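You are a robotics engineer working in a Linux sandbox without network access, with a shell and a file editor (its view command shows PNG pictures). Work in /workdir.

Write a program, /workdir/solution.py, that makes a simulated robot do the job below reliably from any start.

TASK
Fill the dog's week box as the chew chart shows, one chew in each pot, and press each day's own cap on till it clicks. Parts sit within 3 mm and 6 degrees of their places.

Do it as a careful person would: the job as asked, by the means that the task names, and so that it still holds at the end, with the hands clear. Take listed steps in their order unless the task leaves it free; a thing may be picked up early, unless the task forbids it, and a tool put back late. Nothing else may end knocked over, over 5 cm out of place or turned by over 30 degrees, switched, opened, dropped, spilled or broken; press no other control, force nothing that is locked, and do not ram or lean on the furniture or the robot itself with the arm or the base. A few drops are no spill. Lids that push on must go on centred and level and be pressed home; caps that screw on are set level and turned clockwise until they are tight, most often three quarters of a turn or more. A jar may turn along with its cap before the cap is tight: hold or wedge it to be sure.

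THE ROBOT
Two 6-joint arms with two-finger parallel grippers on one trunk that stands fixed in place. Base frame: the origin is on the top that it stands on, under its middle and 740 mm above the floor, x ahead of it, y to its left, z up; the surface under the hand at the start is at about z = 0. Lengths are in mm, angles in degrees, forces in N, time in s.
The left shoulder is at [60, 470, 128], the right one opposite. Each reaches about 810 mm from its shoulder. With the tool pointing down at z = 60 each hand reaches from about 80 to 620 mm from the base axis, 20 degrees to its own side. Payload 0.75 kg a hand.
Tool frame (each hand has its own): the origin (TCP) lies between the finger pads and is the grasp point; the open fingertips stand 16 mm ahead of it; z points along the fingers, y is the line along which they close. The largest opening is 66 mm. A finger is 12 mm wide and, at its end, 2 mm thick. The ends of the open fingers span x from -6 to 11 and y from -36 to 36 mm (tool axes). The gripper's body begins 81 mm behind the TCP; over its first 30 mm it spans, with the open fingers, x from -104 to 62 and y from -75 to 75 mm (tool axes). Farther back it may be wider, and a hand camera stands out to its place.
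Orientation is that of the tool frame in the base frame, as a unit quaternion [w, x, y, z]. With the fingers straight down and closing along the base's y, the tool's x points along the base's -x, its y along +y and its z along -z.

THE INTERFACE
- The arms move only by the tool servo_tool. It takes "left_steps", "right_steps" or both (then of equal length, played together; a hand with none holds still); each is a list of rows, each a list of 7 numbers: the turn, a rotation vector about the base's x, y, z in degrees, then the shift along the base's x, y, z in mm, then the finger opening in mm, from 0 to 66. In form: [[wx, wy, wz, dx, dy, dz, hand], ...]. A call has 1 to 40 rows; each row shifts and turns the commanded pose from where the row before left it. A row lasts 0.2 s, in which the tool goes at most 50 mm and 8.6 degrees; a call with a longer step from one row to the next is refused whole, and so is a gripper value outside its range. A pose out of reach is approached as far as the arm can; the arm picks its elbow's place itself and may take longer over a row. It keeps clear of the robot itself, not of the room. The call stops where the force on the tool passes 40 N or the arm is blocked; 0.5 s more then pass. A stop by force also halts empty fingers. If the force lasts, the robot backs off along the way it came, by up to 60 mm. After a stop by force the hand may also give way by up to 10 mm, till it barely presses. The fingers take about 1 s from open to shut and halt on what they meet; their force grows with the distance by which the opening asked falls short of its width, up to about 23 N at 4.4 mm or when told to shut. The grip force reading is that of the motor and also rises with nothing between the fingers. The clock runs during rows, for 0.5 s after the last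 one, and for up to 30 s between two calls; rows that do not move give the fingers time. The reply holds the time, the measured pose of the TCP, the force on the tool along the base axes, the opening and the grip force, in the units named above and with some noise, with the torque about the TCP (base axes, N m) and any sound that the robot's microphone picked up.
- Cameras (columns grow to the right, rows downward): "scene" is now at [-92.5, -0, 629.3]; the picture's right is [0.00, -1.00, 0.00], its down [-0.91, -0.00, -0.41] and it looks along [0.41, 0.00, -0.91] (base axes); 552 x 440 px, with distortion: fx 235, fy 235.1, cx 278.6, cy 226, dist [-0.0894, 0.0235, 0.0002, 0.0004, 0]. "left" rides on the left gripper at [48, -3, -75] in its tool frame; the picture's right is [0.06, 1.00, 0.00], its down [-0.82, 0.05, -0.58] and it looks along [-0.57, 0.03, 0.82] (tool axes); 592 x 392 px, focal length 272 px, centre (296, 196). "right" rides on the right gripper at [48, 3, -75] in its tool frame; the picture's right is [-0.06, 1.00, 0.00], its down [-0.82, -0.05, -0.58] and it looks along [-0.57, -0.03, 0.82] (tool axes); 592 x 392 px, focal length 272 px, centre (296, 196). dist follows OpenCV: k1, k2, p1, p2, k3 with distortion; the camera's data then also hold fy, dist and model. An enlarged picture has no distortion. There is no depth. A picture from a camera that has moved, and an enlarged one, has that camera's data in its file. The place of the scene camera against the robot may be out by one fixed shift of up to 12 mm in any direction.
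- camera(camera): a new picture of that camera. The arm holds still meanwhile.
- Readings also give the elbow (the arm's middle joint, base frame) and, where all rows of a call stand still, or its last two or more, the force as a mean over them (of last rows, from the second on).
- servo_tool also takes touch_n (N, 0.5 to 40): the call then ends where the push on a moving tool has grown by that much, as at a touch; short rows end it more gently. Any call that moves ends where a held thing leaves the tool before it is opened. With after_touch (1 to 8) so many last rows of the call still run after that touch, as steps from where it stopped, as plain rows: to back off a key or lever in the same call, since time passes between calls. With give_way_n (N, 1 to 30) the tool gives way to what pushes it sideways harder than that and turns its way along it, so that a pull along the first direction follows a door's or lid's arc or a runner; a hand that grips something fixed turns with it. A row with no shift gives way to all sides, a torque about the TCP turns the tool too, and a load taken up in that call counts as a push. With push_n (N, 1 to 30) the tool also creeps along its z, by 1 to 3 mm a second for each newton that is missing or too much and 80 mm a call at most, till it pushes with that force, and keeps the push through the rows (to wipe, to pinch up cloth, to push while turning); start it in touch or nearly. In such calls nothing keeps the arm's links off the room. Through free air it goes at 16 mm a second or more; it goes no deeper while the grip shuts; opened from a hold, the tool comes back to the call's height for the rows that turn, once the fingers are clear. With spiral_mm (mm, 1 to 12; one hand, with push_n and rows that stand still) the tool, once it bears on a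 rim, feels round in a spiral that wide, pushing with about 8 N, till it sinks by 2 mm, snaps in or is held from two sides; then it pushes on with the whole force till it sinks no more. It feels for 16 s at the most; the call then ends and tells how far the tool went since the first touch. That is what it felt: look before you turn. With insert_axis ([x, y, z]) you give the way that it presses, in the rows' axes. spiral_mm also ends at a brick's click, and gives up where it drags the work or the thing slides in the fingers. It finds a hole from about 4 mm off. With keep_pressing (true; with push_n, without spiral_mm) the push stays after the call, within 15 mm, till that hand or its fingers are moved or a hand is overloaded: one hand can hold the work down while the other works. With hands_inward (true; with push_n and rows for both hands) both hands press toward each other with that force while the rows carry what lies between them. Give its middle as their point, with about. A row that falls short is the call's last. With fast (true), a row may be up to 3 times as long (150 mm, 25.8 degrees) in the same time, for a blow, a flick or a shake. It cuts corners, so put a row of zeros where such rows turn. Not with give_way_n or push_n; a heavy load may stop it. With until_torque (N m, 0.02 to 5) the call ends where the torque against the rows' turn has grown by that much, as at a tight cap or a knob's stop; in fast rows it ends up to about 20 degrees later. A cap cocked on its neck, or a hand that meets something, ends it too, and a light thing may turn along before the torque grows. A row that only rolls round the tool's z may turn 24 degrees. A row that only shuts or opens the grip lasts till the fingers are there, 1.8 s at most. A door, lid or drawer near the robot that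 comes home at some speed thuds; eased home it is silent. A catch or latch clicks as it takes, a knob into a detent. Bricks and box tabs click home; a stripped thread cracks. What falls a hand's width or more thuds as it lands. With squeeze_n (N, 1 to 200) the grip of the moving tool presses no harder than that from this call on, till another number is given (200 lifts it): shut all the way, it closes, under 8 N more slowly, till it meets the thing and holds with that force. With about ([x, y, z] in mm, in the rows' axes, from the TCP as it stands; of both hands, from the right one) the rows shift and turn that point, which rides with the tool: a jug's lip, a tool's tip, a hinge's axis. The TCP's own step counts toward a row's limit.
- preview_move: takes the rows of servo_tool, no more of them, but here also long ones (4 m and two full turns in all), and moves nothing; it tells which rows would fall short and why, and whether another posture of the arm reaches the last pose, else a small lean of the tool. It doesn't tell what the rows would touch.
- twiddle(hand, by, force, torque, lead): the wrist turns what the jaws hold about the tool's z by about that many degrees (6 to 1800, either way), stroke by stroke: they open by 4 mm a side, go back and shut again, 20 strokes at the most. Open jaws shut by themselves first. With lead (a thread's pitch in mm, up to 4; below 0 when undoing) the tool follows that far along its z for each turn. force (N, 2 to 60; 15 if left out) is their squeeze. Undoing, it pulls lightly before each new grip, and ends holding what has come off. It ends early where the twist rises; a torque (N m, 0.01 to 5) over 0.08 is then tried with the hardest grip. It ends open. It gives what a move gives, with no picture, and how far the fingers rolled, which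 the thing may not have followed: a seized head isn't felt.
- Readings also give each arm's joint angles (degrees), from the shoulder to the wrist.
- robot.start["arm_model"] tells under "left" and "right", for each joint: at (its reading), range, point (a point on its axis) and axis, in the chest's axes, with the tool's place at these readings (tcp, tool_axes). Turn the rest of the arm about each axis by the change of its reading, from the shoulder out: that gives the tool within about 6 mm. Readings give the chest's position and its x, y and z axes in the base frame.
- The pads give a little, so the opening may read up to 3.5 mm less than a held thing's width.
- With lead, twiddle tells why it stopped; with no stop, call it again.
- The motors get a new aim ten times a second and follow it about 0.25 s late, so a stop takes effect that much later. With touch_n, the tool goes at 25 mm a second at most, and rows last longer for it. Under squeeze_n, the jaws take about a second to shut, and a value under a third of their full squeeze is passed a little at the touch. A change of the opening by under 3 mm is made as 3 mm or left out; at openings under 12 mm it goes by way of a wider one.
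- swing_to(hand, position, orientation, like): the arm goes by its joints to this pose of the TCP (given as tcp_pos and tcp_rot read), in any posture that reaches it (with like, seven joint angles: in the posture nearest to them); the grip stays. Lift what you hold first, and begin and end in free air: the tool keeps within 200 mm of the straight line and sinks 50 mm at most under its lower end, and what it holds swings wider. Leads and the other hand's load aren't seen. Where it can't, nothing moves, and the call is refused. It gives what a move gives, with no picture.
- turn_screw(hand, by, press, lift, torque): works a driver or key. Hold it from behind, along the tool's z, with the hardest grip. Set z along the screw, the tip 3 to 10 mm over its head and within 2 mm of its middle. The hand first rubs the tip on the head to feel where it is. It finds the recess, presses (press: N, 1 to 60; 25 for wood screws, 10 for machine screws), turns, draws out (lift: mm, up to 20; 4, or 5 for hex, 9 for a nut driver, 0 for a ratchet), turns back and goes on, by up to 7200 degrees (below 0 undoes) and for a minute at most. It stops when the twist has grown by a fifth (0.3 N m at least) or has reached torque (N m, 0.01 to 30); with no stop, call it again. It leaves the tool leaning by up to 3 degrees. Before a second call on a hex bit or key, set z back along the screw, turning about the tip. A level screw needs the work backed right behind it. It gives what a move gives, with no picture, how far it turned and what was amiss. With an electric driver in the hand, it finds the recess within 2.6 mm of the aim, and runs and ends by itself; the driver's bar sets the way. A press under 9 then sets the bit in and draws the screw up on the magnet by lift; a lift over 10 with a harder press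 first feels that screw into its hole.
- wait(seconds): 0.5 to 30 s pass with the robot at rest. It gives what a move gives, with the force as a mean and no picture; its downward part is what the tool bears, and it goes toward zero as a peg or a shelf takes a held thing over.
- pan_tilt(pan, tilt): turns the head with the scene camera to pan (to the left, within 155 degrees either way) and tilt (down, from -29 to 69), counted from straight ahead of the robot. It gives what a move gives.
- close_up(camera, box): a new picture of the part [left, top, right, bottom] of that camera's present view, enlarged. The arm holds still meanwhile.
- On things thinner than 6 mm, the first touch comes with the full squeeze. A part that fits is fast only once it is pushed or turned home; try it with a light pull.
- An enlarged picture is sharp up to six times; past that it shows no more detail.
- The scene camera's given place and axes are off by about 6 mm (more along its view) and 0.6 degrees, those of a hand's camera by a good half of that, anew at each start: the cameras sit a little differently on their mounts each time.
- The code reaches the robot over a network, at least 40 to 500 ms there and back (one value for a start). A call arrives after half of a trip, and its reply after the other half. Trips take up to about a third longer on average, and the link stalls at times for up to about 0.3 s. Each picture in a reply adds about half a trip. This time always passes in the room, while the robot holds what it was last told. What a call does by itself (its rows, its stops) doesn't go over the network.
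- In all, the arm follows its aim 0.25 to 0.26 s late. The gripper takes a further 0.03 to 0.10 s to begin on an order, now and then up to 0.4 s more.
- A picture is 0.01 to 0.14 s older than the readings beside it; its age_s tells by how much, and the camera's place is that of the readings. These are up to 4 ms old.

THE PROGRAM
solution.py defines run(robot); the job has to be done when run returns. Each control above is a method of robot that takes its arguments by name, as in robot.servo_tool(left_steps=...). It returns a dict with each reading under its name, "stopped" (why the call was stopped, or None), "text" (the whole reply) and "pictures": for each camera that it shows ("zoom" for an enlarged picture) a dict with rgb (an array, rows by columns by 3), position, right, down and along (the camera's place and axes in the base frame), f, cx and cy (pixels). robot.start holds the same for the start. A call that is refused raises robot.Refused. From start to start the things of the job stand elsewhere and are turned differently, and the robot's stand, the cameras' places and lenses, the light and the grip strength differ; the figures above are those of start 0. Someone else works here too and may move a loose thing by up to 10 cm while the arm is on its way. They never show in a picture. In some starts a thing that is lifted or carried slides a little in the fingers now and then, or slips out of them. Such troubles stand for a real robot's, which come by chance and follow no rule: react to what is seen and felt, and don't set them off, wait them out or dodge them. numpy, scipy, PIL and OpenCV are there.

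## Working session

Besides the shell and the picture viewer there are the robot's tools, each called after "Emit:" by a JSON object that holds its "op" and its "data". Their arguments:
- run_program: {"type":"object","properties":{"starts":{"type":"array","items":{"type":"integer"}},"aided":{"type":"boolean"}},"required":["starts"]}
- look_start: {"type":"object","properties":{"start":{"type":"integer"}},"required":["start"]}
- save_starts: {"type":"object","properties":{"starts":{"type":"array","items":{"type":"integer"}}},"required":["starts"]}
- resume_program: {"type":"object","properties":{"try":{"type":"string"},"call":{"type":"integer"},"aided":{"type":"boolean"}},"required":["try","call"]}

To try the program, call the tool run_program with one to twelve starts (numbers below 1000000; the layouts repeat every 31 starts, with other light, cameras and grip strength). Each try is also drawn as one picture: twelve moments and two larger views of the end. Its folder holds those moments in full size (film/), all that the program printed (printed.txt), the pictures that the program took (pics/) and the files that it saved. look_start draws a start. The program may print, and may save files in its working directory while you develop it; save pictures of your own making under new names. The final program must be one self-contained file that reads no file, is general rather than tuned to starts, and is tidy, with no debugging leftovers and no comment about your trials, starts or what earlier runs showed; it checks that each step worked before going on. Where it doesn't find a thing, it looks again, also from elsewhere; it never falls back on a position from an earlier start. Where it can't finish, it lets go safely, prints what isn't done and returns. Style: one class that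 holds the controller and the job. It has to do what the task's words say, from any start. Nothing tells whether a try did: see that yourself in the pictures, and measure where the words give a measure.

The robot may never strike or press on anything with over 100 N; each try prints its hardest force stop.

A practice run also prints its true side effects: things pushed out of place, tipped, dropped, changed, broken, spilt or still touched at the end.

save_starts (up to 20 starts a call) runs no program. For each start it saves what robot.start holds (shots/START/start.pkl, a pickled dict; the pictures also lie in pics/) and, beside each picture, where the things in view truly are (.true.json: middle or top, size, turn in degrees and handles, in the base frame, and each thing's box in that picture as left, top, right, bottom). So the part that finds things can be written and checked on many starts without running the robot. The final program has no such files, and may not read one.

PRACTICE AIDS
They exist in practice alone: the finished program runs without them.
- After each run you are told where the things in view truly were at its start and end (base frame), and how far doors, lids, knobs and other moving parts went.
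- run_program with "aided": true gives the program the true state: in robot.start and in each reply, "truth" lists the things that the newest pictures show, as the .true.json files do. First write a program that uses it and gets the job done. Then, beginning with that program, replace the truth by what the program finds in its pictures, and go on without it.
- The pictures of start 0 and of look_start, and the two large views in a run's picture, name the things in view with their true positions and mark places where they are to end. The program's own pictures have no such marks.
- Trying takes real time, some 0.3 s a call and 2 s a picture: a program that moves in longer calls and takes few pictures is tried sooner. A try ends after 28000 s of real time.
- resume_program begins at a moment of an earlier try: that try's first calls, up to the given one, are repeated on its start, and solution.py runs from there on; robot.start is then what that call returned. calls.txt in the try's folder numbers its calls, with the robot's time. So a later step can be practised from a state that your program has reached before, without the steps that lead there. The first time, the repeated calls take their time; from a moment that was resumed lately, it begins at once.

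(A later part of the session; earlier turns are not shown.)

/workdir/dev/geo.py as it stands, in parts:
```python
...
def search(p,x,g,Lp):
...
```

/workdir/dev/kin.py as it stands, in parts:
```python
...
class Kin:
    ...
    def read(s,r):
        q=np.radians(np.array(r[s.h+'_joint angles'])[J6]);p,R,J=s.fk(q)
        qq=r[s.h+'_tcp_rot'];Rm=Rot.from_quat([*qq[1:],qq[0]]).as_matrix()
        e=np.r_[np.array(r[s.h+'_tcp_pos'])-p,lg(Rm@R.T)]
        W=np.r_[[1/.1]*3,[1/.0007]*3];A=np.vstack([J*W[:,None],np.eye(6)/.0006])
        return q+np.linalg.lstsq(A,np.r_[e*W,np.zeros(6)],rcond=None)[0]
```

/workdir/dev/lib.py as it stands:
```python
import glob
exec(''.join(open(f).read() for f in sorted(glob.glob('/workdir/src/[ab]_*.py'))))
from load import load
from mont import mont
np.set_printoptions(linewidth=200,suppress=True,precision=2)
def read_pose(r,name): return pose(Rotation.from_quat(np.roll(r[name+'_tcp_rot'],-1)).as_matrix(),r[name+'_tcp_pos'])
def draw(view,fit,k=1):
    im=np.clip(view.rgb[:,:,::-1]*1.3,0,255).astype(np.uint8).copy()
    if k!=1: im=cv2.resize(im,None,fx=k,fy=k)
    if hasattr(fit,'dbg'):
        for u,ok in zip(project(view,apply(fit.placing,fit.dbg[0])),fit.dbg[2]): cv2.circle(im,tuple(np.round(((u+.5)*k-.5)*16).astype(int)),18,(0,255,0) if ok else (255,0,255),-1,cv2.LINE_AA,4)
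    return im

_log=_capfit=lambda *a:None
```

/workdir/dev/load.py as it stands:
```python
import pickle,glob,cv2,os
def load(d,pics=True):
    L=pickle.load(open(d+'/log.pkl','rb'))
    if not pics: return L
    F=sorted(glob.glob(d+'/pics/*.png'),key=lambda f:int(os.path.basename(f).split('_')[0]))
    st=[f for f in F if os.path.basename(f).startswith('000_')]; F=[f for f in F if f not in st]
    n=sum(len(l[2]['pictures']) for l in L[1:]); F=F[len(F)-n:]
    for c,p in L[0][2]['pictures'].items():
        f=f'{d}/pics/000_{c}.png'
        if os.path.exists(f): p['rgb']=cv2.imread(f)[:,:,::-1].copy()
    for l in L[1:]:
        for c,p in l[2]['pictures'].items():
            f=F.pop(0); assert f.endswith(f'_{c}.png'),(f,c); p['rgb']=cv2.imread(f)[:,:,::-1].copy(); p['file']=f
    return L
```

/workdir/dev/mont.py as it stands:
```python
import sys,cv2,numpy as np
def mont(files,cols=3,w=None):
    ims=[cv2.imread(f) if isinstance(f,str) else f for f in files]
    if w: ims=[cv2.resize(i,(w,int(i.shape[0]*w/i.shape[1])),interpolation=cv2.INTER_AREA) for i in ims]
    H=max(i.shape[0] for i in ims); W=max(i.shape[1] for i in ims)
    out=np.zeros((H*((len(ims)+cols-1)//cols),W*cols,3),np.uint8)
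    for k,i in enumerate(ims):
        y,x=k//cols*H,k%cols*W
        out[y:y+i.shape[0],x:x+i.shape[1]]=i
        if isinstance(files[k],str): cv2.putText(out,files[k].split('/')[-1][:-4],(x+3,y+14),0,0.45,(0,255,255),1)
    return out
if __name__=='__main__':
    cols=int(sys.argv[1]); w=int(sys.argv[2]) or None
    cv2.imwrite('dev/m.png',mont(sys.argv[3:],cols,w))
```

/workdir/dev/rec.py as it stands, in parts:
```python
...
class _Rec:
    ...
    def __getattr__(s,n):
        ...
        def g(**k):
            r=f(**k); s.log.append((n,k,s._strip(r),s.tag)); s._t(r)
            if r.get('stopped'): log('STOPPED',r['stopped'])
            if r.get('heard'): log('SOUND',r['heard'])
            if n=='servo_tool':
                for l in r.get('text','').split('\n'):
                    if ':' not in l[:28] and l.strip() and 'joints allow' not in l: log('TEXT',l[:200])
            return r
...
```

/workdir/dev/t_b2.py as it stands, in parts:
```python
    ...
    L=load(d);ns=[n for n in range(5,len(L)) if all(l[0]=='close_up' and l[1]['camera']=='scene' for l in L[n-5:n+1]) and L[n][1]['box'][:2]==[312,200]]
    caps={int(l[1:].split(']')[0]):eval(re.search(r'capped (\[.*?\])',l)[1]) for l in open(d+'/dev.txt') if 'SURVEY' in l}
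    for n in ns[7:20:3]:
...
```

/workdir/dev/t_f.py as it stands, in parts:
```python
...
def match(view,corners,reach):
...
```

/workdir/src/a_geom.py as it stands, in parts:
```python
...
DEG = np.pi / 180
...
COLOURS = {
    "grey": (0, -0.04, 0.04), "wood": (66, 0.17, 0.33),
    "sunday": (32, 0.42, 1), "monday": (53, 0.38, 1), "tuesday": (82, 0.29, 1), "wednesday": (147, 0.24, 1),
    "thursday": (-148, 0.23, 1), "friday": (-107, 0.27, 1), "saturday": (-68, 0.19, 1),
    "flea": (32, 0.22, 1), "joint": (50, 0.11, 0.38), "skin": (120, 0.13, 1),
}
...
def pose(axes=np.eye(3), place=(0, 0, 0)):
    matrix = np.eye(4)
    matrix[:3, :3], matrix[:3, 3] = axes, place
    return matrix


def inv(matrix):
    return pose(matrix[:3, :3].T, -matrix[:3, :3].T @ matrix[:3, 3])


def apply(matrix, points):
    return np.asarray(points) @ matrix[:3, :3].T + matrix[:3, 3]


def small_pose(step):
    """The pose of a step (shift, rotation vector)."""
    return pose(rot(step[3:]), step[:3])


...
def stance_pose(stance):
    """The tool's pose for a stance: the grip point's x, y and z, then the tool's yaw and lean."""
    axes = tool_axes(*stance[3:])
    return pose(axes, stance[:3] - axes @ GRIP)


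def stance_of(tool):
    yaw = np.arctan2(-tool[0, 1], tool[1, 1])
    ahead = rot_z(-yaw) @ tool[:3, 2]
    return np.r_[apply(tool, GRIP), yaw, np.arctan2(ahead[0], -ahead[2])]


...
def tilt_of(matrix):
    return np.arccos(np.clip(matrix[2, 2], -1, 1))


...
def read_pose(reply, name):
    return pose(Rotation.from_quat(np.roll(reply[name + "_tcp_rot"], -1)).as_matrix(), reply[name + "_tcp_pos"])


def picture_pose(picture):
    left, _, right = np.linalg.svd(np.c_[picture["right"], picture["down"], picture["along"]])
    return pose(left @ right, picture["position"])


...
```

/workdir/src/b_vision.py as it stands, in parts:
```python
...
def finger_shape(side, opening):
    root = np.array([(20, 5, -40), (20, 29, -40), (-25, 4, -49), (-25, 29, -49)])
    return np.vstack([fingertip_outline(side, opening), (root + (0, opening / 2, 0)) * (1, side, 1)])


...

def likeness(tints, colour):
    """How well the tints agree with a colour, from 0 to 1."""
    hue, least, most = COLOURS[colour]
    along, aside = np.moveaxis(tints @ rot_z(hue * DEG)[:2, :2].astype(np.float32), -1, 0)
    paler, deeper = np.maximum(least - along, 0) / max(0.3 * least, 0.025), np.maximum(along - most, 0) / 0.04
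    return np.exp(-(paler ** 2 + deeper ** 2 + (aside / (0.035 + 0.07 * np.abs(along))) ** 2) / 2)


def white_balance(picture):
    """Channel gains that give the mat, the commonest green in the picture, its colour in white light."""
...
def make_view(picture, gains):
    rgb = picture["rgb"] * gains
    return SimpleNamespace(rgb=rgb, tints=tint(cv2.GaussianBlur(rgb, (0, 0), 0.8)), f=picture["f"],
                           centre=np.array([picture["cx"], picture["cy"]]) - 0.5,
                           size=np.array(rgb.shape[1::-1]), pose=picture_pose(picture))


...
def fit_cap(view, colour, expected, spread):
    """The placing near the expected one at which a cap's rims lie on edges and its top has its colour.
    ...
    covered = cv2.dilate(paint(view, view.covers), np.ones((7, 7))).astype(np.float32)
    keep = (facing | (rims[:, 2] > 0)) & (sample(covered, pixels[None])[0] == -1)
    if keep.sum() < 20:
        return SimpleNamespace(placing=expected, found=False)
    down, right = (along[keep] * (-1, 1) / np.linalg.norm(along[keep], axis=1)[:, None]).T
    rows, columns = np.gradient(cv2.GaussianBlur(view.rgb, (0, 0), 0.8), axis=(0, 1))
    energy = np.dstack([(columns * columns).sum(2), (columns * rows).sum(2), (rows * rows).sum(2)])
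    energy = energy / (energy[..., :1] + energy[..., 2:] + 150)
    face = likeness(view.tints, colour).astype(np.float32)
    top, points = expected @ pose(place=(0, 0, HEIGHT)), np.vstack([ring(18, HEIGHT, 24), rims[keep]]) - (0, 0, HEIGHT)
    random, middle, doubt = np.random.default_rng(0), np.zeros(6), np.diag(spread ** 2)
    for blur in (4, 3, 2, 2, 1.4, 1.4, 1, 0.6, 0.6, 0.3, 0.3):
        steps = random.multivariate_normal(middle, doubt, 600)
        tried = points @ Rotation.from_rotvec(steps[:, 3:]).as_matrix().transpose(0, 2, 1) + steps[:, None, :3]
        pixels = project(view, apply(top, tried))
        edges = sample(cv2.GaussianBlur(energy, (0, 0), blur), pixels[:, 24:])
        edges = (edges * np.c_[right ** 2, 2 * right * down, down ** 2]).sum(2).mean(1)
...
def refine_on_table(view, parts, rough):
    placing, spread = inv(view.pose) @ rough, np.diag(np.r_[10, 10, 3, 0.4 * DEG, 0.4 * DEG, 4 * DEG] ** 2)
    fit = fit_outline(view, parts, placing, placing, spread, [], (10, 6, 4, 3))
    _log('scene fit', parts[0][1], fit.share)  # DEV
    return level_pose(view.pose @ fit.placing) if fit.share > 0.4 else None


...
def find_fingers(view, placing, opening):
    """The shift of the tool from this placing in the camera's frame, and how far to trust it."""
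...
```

View /workdir/dev/m.png

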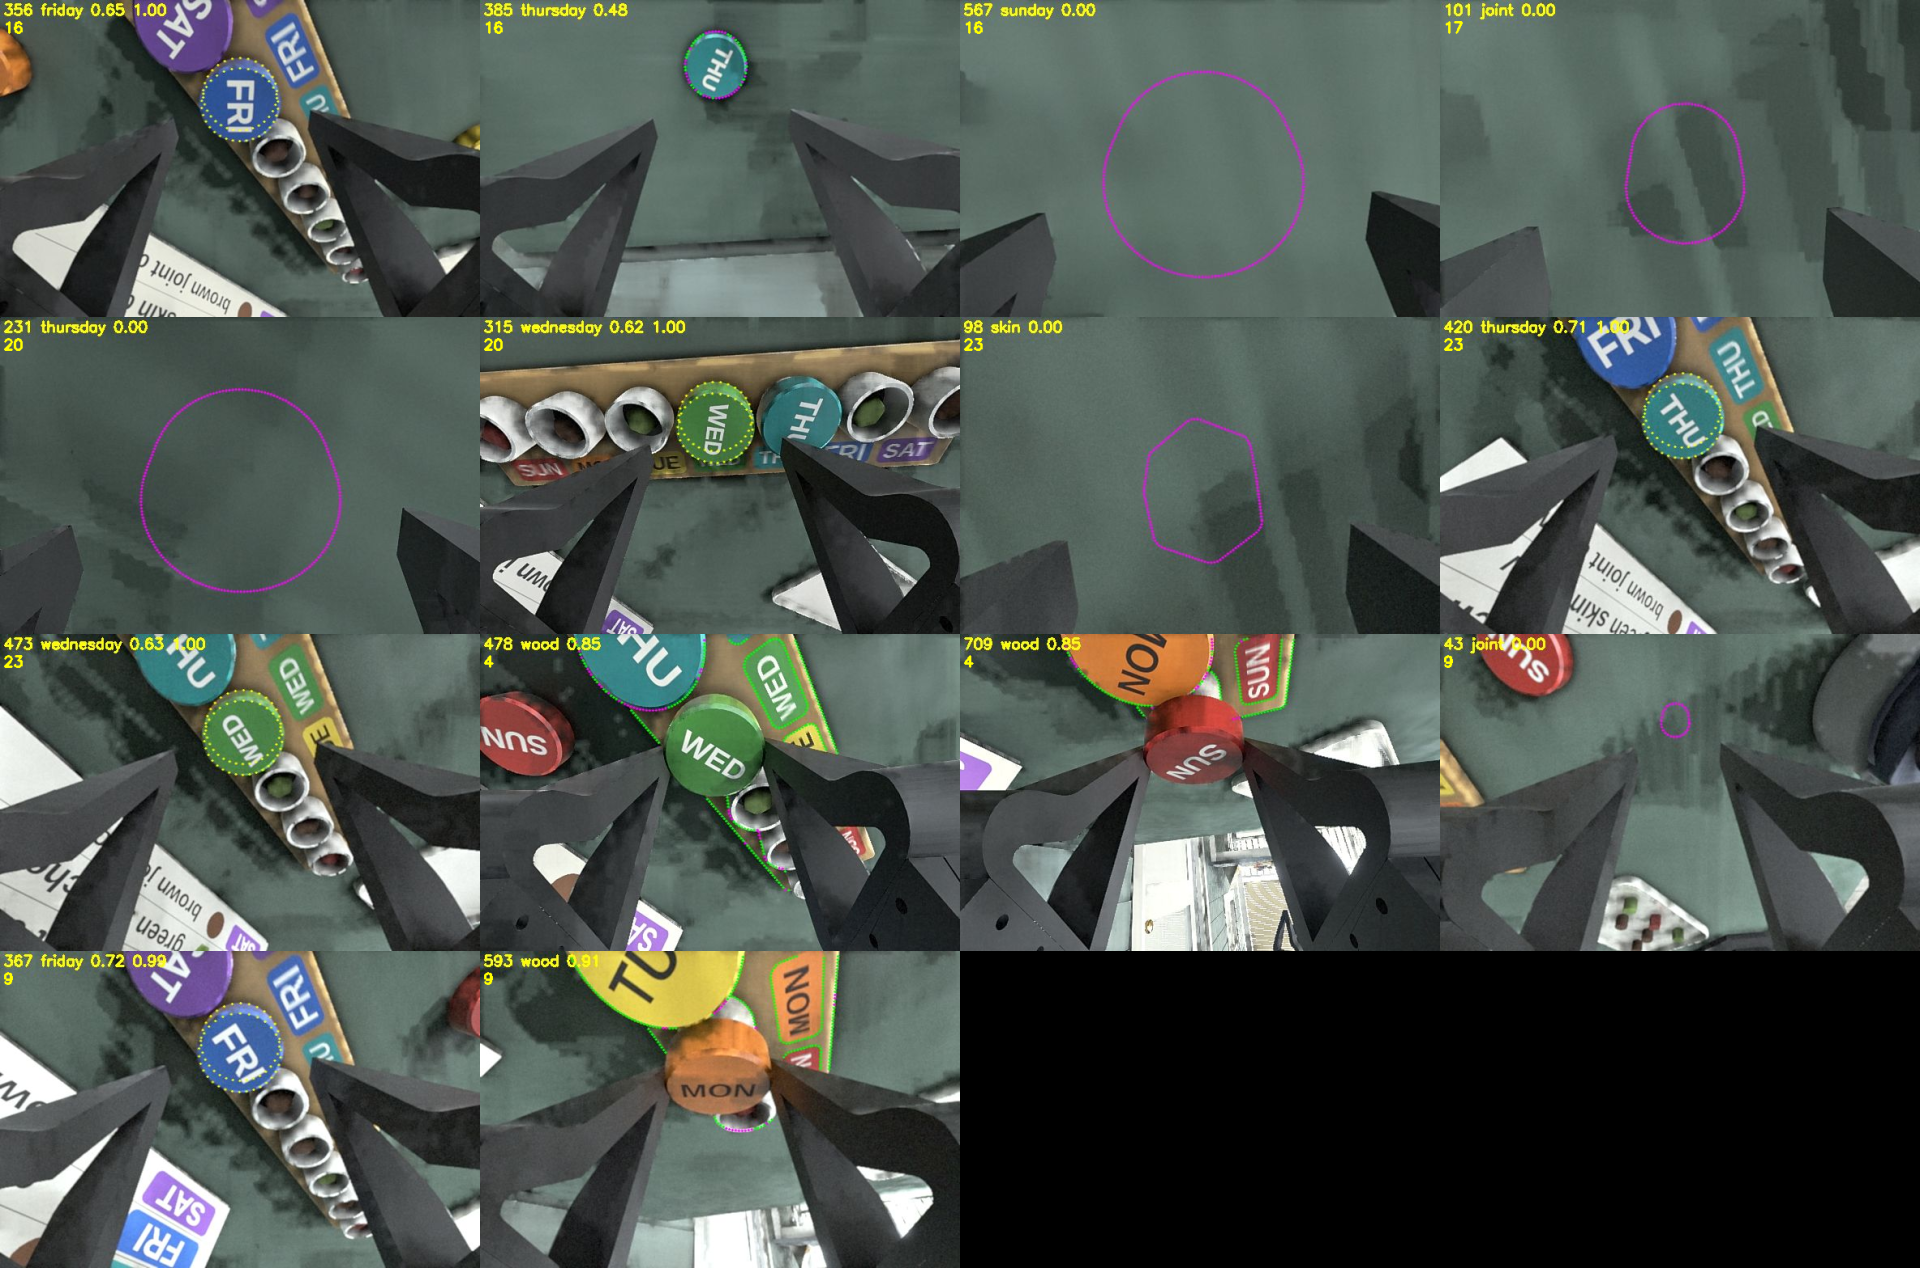

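```bash
cd /workdir && cat > dev/seq.py <<'E'
# seq.py run first last : log lines, forces and the held cap's truth between two calls
import sys,re
from lib import *
d,a,b=sys.argv[1],int(sys.argv[2]),int(sys.argv[3]);L=load(d,False);T={}
for l in open(d+'/dev.txt'):
    m=re.match(r'\[(\d+)\] (.*)',l)
    if m and not m[2].startswith(('fit wood','scene fit','route')): T.setdefault(int(m[1]),[]).append(re.sub(r'\s+',' ',m[2])[:95])
key=sys.argv[4] if len(sys.argv)>4 else None
for n in range(a,b+1):
    c,k,r,_=L[n];s=''
    if c=='servo_tool':
        arm='left' if 'left_steps' in k else 'right';s=f"{len(k[arm+'_steps'])}r p={np.array(r[arm+'_tcp_pos'])} F={np.array(r[arm+'_force']).round()} w={r[arm+'_gripper_width']}"
    elif key:
        s=' '.join(f"T{t['centre']} t{t['tilt']}" for t in r.get('truth',[]) if key in t['name'])
    if s or n in T: print(n,re.sub(r'\s+',' ',s),'|'.join(T.get(n,[])))
E
python3 dev/seq.py runs/015_start4 446 478 wednesday; python3 dev/seq.py runs/015_start4 648 674 sunday
```

```text
446 T[351.0, -46.0, 57.0] t2 capfit wednesday 0.69 0.99 moved [-0.12 0.14 0.27] 0.42|line_up [-0.19 -0.5 ]
447 8r p=[354.6 -44.8 59.2] F=[ -8. -11. -3.] w=41.8 
448 7r p=[354.7 -44.5 58.8] F=[1. 3. 0.] w=41.8 
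449 T[350.0, -46.0, 48.0] t2 capfit wednesday 0.73 0.99 moved [ 0.05 0.03 -0.03] 0.21|line_up [ 0.68 -0.95]
450 7r p=[354.8 -44.5 59. ] F=[-2. 1. 0.] w=41.8 
451 T[350.0, -46.0, 48.0] t2 capfit wednesday 0.71 0.99 moved [ 0.05 -0. 0.02] 0.24|line_up [ 0.61 -0.88]
452 7r p=[355.2 -44.7 59.8] F=[ -8. -10. -4.] w=41.8 
453 T[351.0, -46.0, 49.0] t2 capfit wednesday 0.71 0.99 moved [ 0.03 -0.04 -0.04] 0.1|line_up [ 0.45 -0.51]
454 7r p=[355.5 -44.8 60.2] F=[-5. -5. -3.] w=41.8 
455 T[351.0, -46.0, 49.0] t2 capfit wednesday 0.71 0.99 moved [-0.03 -0.02 -0.05] 0.18|line_up [ 0.14 -0.48]
456 9r p=[355.3 -46. 52. ] F=[0. 2. 1.] w=41.8 
457 7r p=[355.3 -45.9 51.9] F=[1. 4. 3.] w=41.8 
458 7r p=[355.2 -45.8 51.6] F=[1. 2. 1.] w=41.8 
459 T[350.0, -47.0, 41.0] t3 capfit wednesday 0.7 0.99 moved [0.04 0.19 0.2 ] 0.65|engaged [ 0.01 -0.13 33.97] 2.07
460 8r p=[355.4 -45.1 55.9] F=[2. 0. 0.] w=41.8 
461 7r p=[355.3 -45. 56.7] F=[ 0. -0. -2.] w=41.8 
462 T[351.0, -46.0, 46.0] t3 capfit wednesday 0.73 0.99 moved [-0.07 0.02 -0. ] 0.22|line_up [-0.07 -0.53]
463 8r p=[355.3 -46. 53. ] F=[ -9. -14. -3.] w=41.8 
464 7r p=[355.5 -46. 51.9] F=[-3. -3. -1.] w=41.8 
465 7r p=[355.3 -46. 51.7] F=[ 6. 10. 5.] w=41.8 
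466 T[351.0, -47.0, 41.0] t3 capfit wednesday 0.69 1.0 moved [ 0.07 -0. 0.06] 0.35|engaged [-0.01 0.11 34.38] 2.26
467 8r p=[356.3 -45.5 55.1] F=[7. 9. 0.] w=41.8 
468 7r p=[357. -45.4 56. ] F=[-0. -0. -2.] w=41.8 
469 7r p=[357.5 -45.4 57.1] F=[-3. -4. -3.] w=41.8 
470 T[353.0, -47.0, 46.0] t3 capfit wednesday 0.7 0.99 moved [-0.07 -0.09 -0.14] 0.23|line_up [-1.9 -0.05]
471 7r p=[356. -45.9 57.9] F=[ -8. -10. -4.] w=41.8 
472 T[351.0, -47.0, 47.0] t4 capfit wednesday 0.7 0.99 moved [-0.05 0.07 0.04] 0.17|line_up [-0.13 0.82]
473 7r p=[355.9 -45.1 58.6] F=[5. 8. 2.] w=41.8 
474 T[351.0, -46.0, 48.0] t4 capfit wednesday 0.7 0.99 moved [ 0.08 -0.06 -0. ] 0.24|line_up [ 0.17 -0.34]
475 8r p=[355.5 -45.4 53. ] F=[-5. -7. -1.] w=41.8 
476 7r p=[355.3 -46.5 52.1] F=[1. 0. 1.] w=41.8 
477 7r p=[355.5 -46.4 51.6] F=[ 0. -0. -1.] w=41.8 
478 T[351.0, -47.0, 41.0] t5 capfit wednesday 0.68 0.99 moved [-0.08 0.16 -0.02] 1.03|engaged [ 0.27 0.03 34.11] 2.9|TROUBLE the wednesday cap does not go over its pot
648 11r p=[ 442.5 -106.4 77.6] F=[-0. 1. -2.] w=41.8 
649 19r p=[349.4 84.1 79.5] F=[-4. -7. -3.] w=41.8 
650 T[348.0, 87.0, 71.0] t1 capfit sunday 0.39 0.66 moved [ 3.01 -2.06 -4.81] 3.69
651 10r p=[348.7 84.9 68.8] F=[ 0. -2. -3.] w=41.8 
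652 T[348.0, 89.0, 60.0] t5 capfit sunday 0.42 0.71 moved [ 6.73 -1.54 -7.5 ] 10.0|line_up [-4.94 -6.63]
653 7r p=[344.5 79.2 62. ] F=[1. 2. 1.] w=41.8 
654 T[343.0, 83.0, 54.0] t4 capfit sunday 0.33 0.73 moved [ 0.25 -0.3 0.04] 0.55|line_up [-1.23 -2.04]
655 7r p=[343.6 78.3 61.8] F=[-0. 2. 0.] w=41.8 
656 T[343.0, 82.0, 53.0] t4 capfit sunday 0.33 0.73 moved [ 0.62 -0.32 -0.23] 0.8|line_up [-0.86 -1.64]
657 7r p=[343.2 77.6 62. ] F=[ 1. 4. -0.] w=41.8 
658 T[342.0, 81.0, 53.0] t4 capfit sunday 0.33 0.72 moved [-0.94 0.1 0.5 ] 1.45|line_up [0.14 0.08]
659 7r p=[343. 77.5 63.8] F=[ 6. 10. 0.] w=41.8 
660 7r p=[343.1 77.4 67.6] F=[ 1. -1. -2.] w=41.8 
661 T[342.0, 81.0, 59.0] t4 capfit sunday 0.35 0.73 moved [-0.01 0.26 0.04] 0.23|line_up [1.22 1.93]
662 7r p=[343.7 79. 68.6] F=[5. 7. 1.] w=41.8 
663 T[343.0, 83.0, 60.0] t4 capfit sunday 0.35 0.73 moved [-0.25 0.05 0.05] 0.29|line_up [0.54 0.46]
664 7r p=[343.7 78.9 68.6] F=[3. 6. 2.] w=41.8 
665 T[343.0, 83.0, 60.0] t4 capfit sunday 0.35 0.72 moved [-0.06 -0.03 0.05] 0.06|line_up [0.55 0.59]
666 7r p=[343.7 78.9 68.9] F=[-1. -1. -0.] w=41.8 
667 T[343.0, 83.0, 60.0] t4 capfit sunday 0.36 0.72 moved [-0.3 0.04 0.15] 0.37|line_up [0.7 0.8]
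668 7r p=[344. 79.4 69.6] F=[1. 2. 0.] w=41.8 
669 T[343.0, 83.0, 61.0] t4 capfit sunday 0.35 0.73 moved [-0.03 0.07 -0.05] 0.15|line_up [0.84 0.23]
670 8r p=[343.2 78.6 61.9] F=[-5. -7. -1.] w=41.8 
671 7r p=[343.2 79. 61.9] F=[-1. -2. -1.] w=41.8 
672 7r p=[343.3 79.1 61.9] F=[-2. -4. 0.] w=41.8 
673 T[342.0, 83.0, 54.0] t4 capfit sunday 0.34 0.74 moved [ 0.38 -0.26 -0.09] 0.52|engaged [-0.68 -0.8 34.54] 10.77
674 7r p=[343.4 79.2 64. ] F=[ 1. -0. -2.] w=41.8 
```

```bash
cd /workdir && cat > dev/fc.py <<'E'
# fc.py run:call[:k] ... : crops of the k-th fit overlay of these calls
import sys,glob,cv2
sys.path.insert(0,'dev');from mont import mont
ims=[]
for a in sys.argv[1:]:
    r,n,*k=a.split(':');f=sorted(glob.glob(f'runs/{r}/fit_{int(n):04d}_*.jpg'))[int(k[0]) if k else 0];im=cv2.imread(f)
    c=cv2.resize(im[50:260,176:416],None,fx=2,fy=2,interpolation=cv2.INTER_CUBIC);c[:24,:330]=im[:24,:330];ims.append(c)
cv2.imwrite('dev/m.png',mont(ims,min(4,len(ims)),480))
E
python3 dev/fc.py 015_start4:650 015_start4:652 015_start4:673 015_start9:593; grep -h capfit runs/015*/dev.txt | sed 's/[][]/ /g' | python3 -c "
import sys,numpy as np
A=np.array([[float(x) for x in l.split()[3:5]+l.split()[6:10]] for l in sys.stdin]);print(len(A),np.percentile(A[:,:2],[0,2,5,10,20,50],axis=0).T.round(2))"; for s in runs/015*; do grep capfit $s/dev.txt | sed 's/[][]/ /g' | awk -v s=$s '($7^2+$8^2>6||$9^2>12||$10>4){print substr(s,10),$0}'; done
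```

```text
532 [[0.32 0.35 0.45 0.56 0.6  0.67]
 [0.56 0.72 0.76 0.89 0.94 0.98]]
start20  396  capfit tuesday 0.81 0.95 moved  -0.07 -0.3  -3.54  0.56
start20  543  capfit sunday 0.75 1.0 moved  -0.09 -0.07 -5.07  2.28
start4  650  capfit sunday 0.39 0.66 moved   3.01 -2.06 -4.81  3.69
start4  652  capfit sunday 0.42 0.71 moved   6.73 -1.54 -7.5   10.0
start4  679  capfit sunday 0.33 0.77 moved  -3.35 -4.92  0.28  4.62
start4  681  capfit sunday 0.37 0.75 moved  1.75 4.94 0.99  4.2
start4  683  capfit sunday 0.35 0.72 moved  -1.94 -1.59  0.82  5.35
start4  685  capfit sunday 0.4 0.73 moved   2.1   1.61 -1.07  4.69
start4  701  capfit sunday 0.35 0.74 moved  -1.73 -4.59 -0.45  2.8
start4  703  capfit sunday 0.38 0.72 moved  0.1 4.3 1.5  2.74
```

View /workdir/dev/m.png

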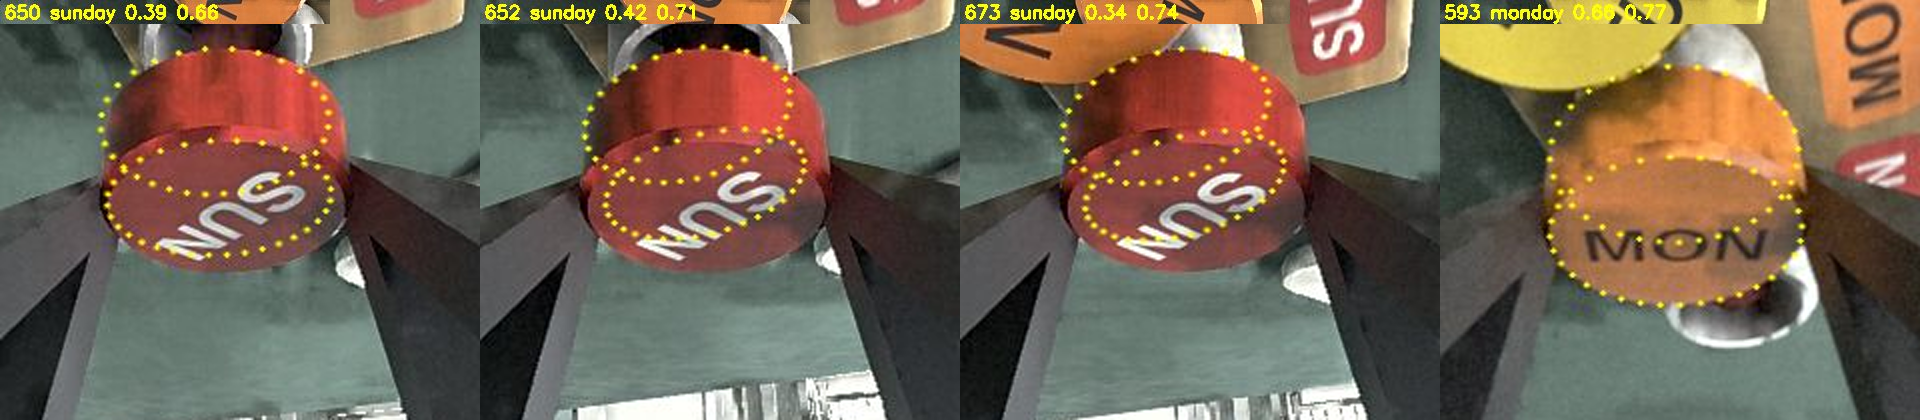

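```bash
cd /workdir && cat > dev/t_cap.py <<'E'
# held-cap pictures of logged runs with a nominal expected placing -> /tmp/caps.pkl
import sys,pickle,re
from lib import *
D=[]
for d in sys.argv[1:]:
    L=load(d);S=L[0][2];gains={a:white_balance(S['pictures'][a]) for a in('left','right')};mount={a:inv(read_pose(S,a))@picture_pose(S['pictures'][a]) for a in gains}
    col={int(m[1]):m[2] for l in open(d+'/dev.txt') for m in [re.match(r'\[(\d+)\] (?:capfit|fit) (\w+day)',l)] if m};hold=0;on=False;k=0
    for n,(c,kw,r,_) in enumerate(L):
        if c=='servo_tool':
            arm='left' if 'left_steps' in kw else 'right';last=r;w=r[arm+'_gripper_width'];now=36<w<47 and kw[arm+'_steps'][-1][6]==0
            if now and not on: hold+=1;k=0;lean=round(stance_of(read_pose(r,arm))[4]/DEG/10)*10*DEG
            on=now
        elif c=='camera' and on and n in col:
            k+=1
            if k not in(1,3,6): continue
            view=make_view(r['pictures'][arm],gains[arm]);m=mount[arm].copy();m[:3,3]-=find_fingers(view,inv(m),w)[0]@m[:3,:3].T*0
            if 'sh' not in locals() or sh[0]!=(d,arm):
                sh=((d,arm),np.median([find_fingers(make_view(l[2]['pictures'][arm],gains[arm]),inv(m),62)[0] for i,l in enumerate(L) if l[0]=='camera' and l[1]['camera']==arm and L[i-1][0]=='servo_tool' and L[i-1][2][arm+'_gripper_width']>60][:6] or [np.zeros(3)],0))
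            m=m@pose(place=-sh[1]);view.covers=[apply(inv(m),finger_shape(s,w-1)) for s in(-1,1)];view.tints=view.tints.astype(np.float32);view.rgb=view.rgb.astype(np.float32)
            g=inv(stance_pose(np.r_[0,0,9.5,0,lean]));D.append(SimpleNamespace(d=d,n=n,hold=hold,lean=lean,view=view,colour=col[n],first=inv(m)@g))
pickle.dump(D,open('/tmp/caps.pkl','wb'));print(len(D),Counter(round(o.lean/DEG) for o in D))
E
python3 dev/t_cap.py runs/015_start* runs/011_start*
python3 - <<'E'
def sub(f,a,b):
    s=open(f).read();assert s.count(a)==1,(f,a[:50],s.count(a));open(f,'w').write(s.replace(a,b))
A,B,C='/workdir/src/a_geom.py','/workdir/src/b_vision.py','/workdir/src/c_job.py'
sub(B,'''def likeness(tints, colour):
    """How well the tints agree with a colour, from 0 to 1."""
    hue, least, most = COLOURS[colour]
''','''def likeness(tints, colour, glare=0.0):
    """How well the tints agree with a colour, from 0 to 1; glare may take that share of its saturation."""
    hue, least, most = COLOURS[colour]
    least *= 1 - glare
''')
sub(B,"face = likeness(view.tints, colour).astype","face = likeness(view.tints, colour, 0.5).astype")
E
cat > dev/t_cap3.py <<'E'
import sys,pickle,time
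from lib import *
import lib
D=pickle.load(open('/tmp/caps.pkl','rb'));R=np.random.default_rng(1);last=[]
lib._capfit=lambda *a:last.append(a[4:])
sp=np.r_[3.5,.8,3.5,1.2*DEG,4*DEG,1e-4];out=[]
for o in D:
    ref=fit_cap(o.view,o.colour,o.first,sp).placing;e0=last[-1];x0=inv(o.first)@ref
    d=R.uniform(-1,1,6)*[5,.5,6,0,8*DEG,0];r=fit_cap(o.view,o.colour,ref@pose(place=(0,0,9))@small_pose(d)@pose(place=(0,0,-9)),sp);x=inv(ref)@r.placing
    out.append([o.lean/DEG,*e0,*x0[:3,3],tilt_of(x0)/DEG,np.hypot(*x[:2,3]),tilt_of(x)/DEG,last[-1][0]]);o.ref=ref
A=np.array(out);print('edges',np.percentile(A[:,1],[0,2,10,50]),'within',np.percentile(A[:,2],[0,2,10,50]),'mean off',A[:,3:7].mean(0),A[:,3:7].std(0))
for o,a in zip(D,A):
    if a[7]>1 or a[1]<.4 or abs(a[3])>3.5 or a[6]>5: print(o.d[5:],o.n,o.colour[:3],a)
E
python3 dev/t_cap3.py
```

```text
236 Counter({0: 170, 10: 35, 20: 16, -10: 9, 30: 3, -20: 3})
edges [0.43 0.47 0.53 0.66] within [0.91 0.94 0.95 0.98] mean off [-0.57 -0.13 -0.62  0.79] [0.88 0.18 1.02 0.53]
011_start1 799 wed [ 0.    0.6   0.94  0.03 -0.01 -0.67  0.44  1.31  2.33  0.6 ]
011_start1 915 wed [ 0.    0.59  0.94  0.05 -0.1  -0.77  0.12  1.72  2.85  0.5 ]
```

```bash
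cd /workdir && cat > dev/stats.py <<'E'
import sys,re,glob,numpy as np
from collections import Counter
np.set_printoptions(linewidth=200,suppress=True,precision=2)
num=lambda s:[float(x) for x in re.findall(r'-?\d+\.?\d*',s)]
V={};pots=Counter();pct=lambda a:np.percentile(np.array(a),[0,2,10,50,90,98,100],axis=0).T
for d in sys.argv[1:]:
    snap=[];prev=''
    for l in open(d+'/dev.txt'):
        l=l.split('] ',1)[-1]
        if l.startswith('push') and 'snap' in prev: snap.append(int(num(l)[0]));V.setdefault('snap place',[]).append(num(l)[1:4])
        for k in('at grip','at release','engaged'):
            if l.startswith(k): V.setdefault(k,[]).append(num(l))
        if l.startswith('seat'): V.setdefault('seat',[]).append(num(l)[1:5])
        if l.startswith('scene fit'): V.setdefault(l[:14],[]).append(num(l))
        if l.startswith('fit '): V.setdefault('fit cap' if 'day' in l else l[:8],[]).append(num(l))
        if l.startswith('SURVEY'):
            p=re.search(r'pots (\S+)',l)[1];f=eval(re.search(r'filled (\[.*?\])',l)[1]);c=eval(re.search(r'capped (\[.*?\])',l)[1])
            for i in range(7):
                if i not in c: pots['fjsjjsj'[i] if i in f else '-',p[i]]+=1
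        prev=l
    print(d[5:],'snap at',snap)
print(dict(pots))
for k,v in sorted(V.items()):
    P=pct(v);print(k,len(v),' | '.join(' '.join('%.1f'%x if abs(P).max()>1.01 else '%.2f'%x for x in r) for r in P))
E
python3 dev/stats.py runs/015*
```

```text
015_start16 snap at [12, 12, 12, 16, 12, 24, 20]
015_start17 snap at [12, 16, 20, 20, 16, 24, 8]
015_start20 snap at [24, 16, 12, 20, 24, 24, 12]
015_start21 snap at [16, 28, 20, 20, 28, 12, 24]
015_start23 snap at [12, 8, 16, 20, 8, 12, 12]
015_start4 snap at [16, 24, 20, 16, 20, 20, 16]
015_start8 snap at [16, 20, 16, 12, 12, 16, 16]
015_start9 snap at [24, 12, 20, 24, 12, 20, 24]
{('-', '-'): 344, ('j', 'j'): 253, ('s', 's'): 122, ('f', 'f'): 72}
at grip 131 -2.0 -1.8 -0.7 0.3 1.5 2.1 2.5 | -2.1 -1.6 -0.9 -0.0 1.3 1.7 2.4 | -1.1 -0.6 -0.3 0.5 1.2 1.9 2.7
at release 56 -2.4 -1.8 -0.6 0.4 2.1 3.0 3.4 | -2.2 -1.8 -1.2 0.2 1.6 1.9 2.0 | 26.8 27.1 27.3 29.1 30.5 32.6 33.3
engaged 75 -1.4 -1.2 -0.8 -0.0 0.6 0.8 1.1 | -0.8 -0.7 -0.4 0.1 0.7 1.1 1.3 | 30.7 30.7 31.0 31.8 34.4 35.5 36.0 | 0.1 0.2 0.5 1.4 3.1 10.8 11.2
fit cap 126 0.00 0.00 0.69 0.86 0.93 0.97 1.00
fit flea 58 0.59 0.68 0.84 0.98 1.00 1.00 1.00
fit join 199 0.00 0.68 0.80 0.93 0.99 1.00 1.00
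fit skin 123 0.00 0.60 0.82 0.97 1.00 1.00 1.00
fit wood 812 0.51 0.63 0.77 0.87 0.95 0.97 0.99
scene fit grey 151 0.65 0.66 0.66 0.67 0.71 0.71 0.71
scene fit wood 151 0.70 0.73 0.76 0.79 0.85 0.90 0.91
seat 62 -0.4 -0.4 -0.3 0.1 0.6 0.7 0.7 | -0.6 -0.6 -0.4 0.0 0.5 0.8 1.0 | 1.0 1.0 1.2 1.7 2.3 3.0 3.1 | 0.1 0.1 0.2 0.7 1.1 1.3 1.6
snap place 56 -1.9 -1.6 -1.2 -0.1 1.1 1.8 1.9 | -1.8 -1.8 -0.9 0.1 1.1 1.8 1.9 | 43.8 44.4 44.7 45.4 46.0 46.3 46.6
```

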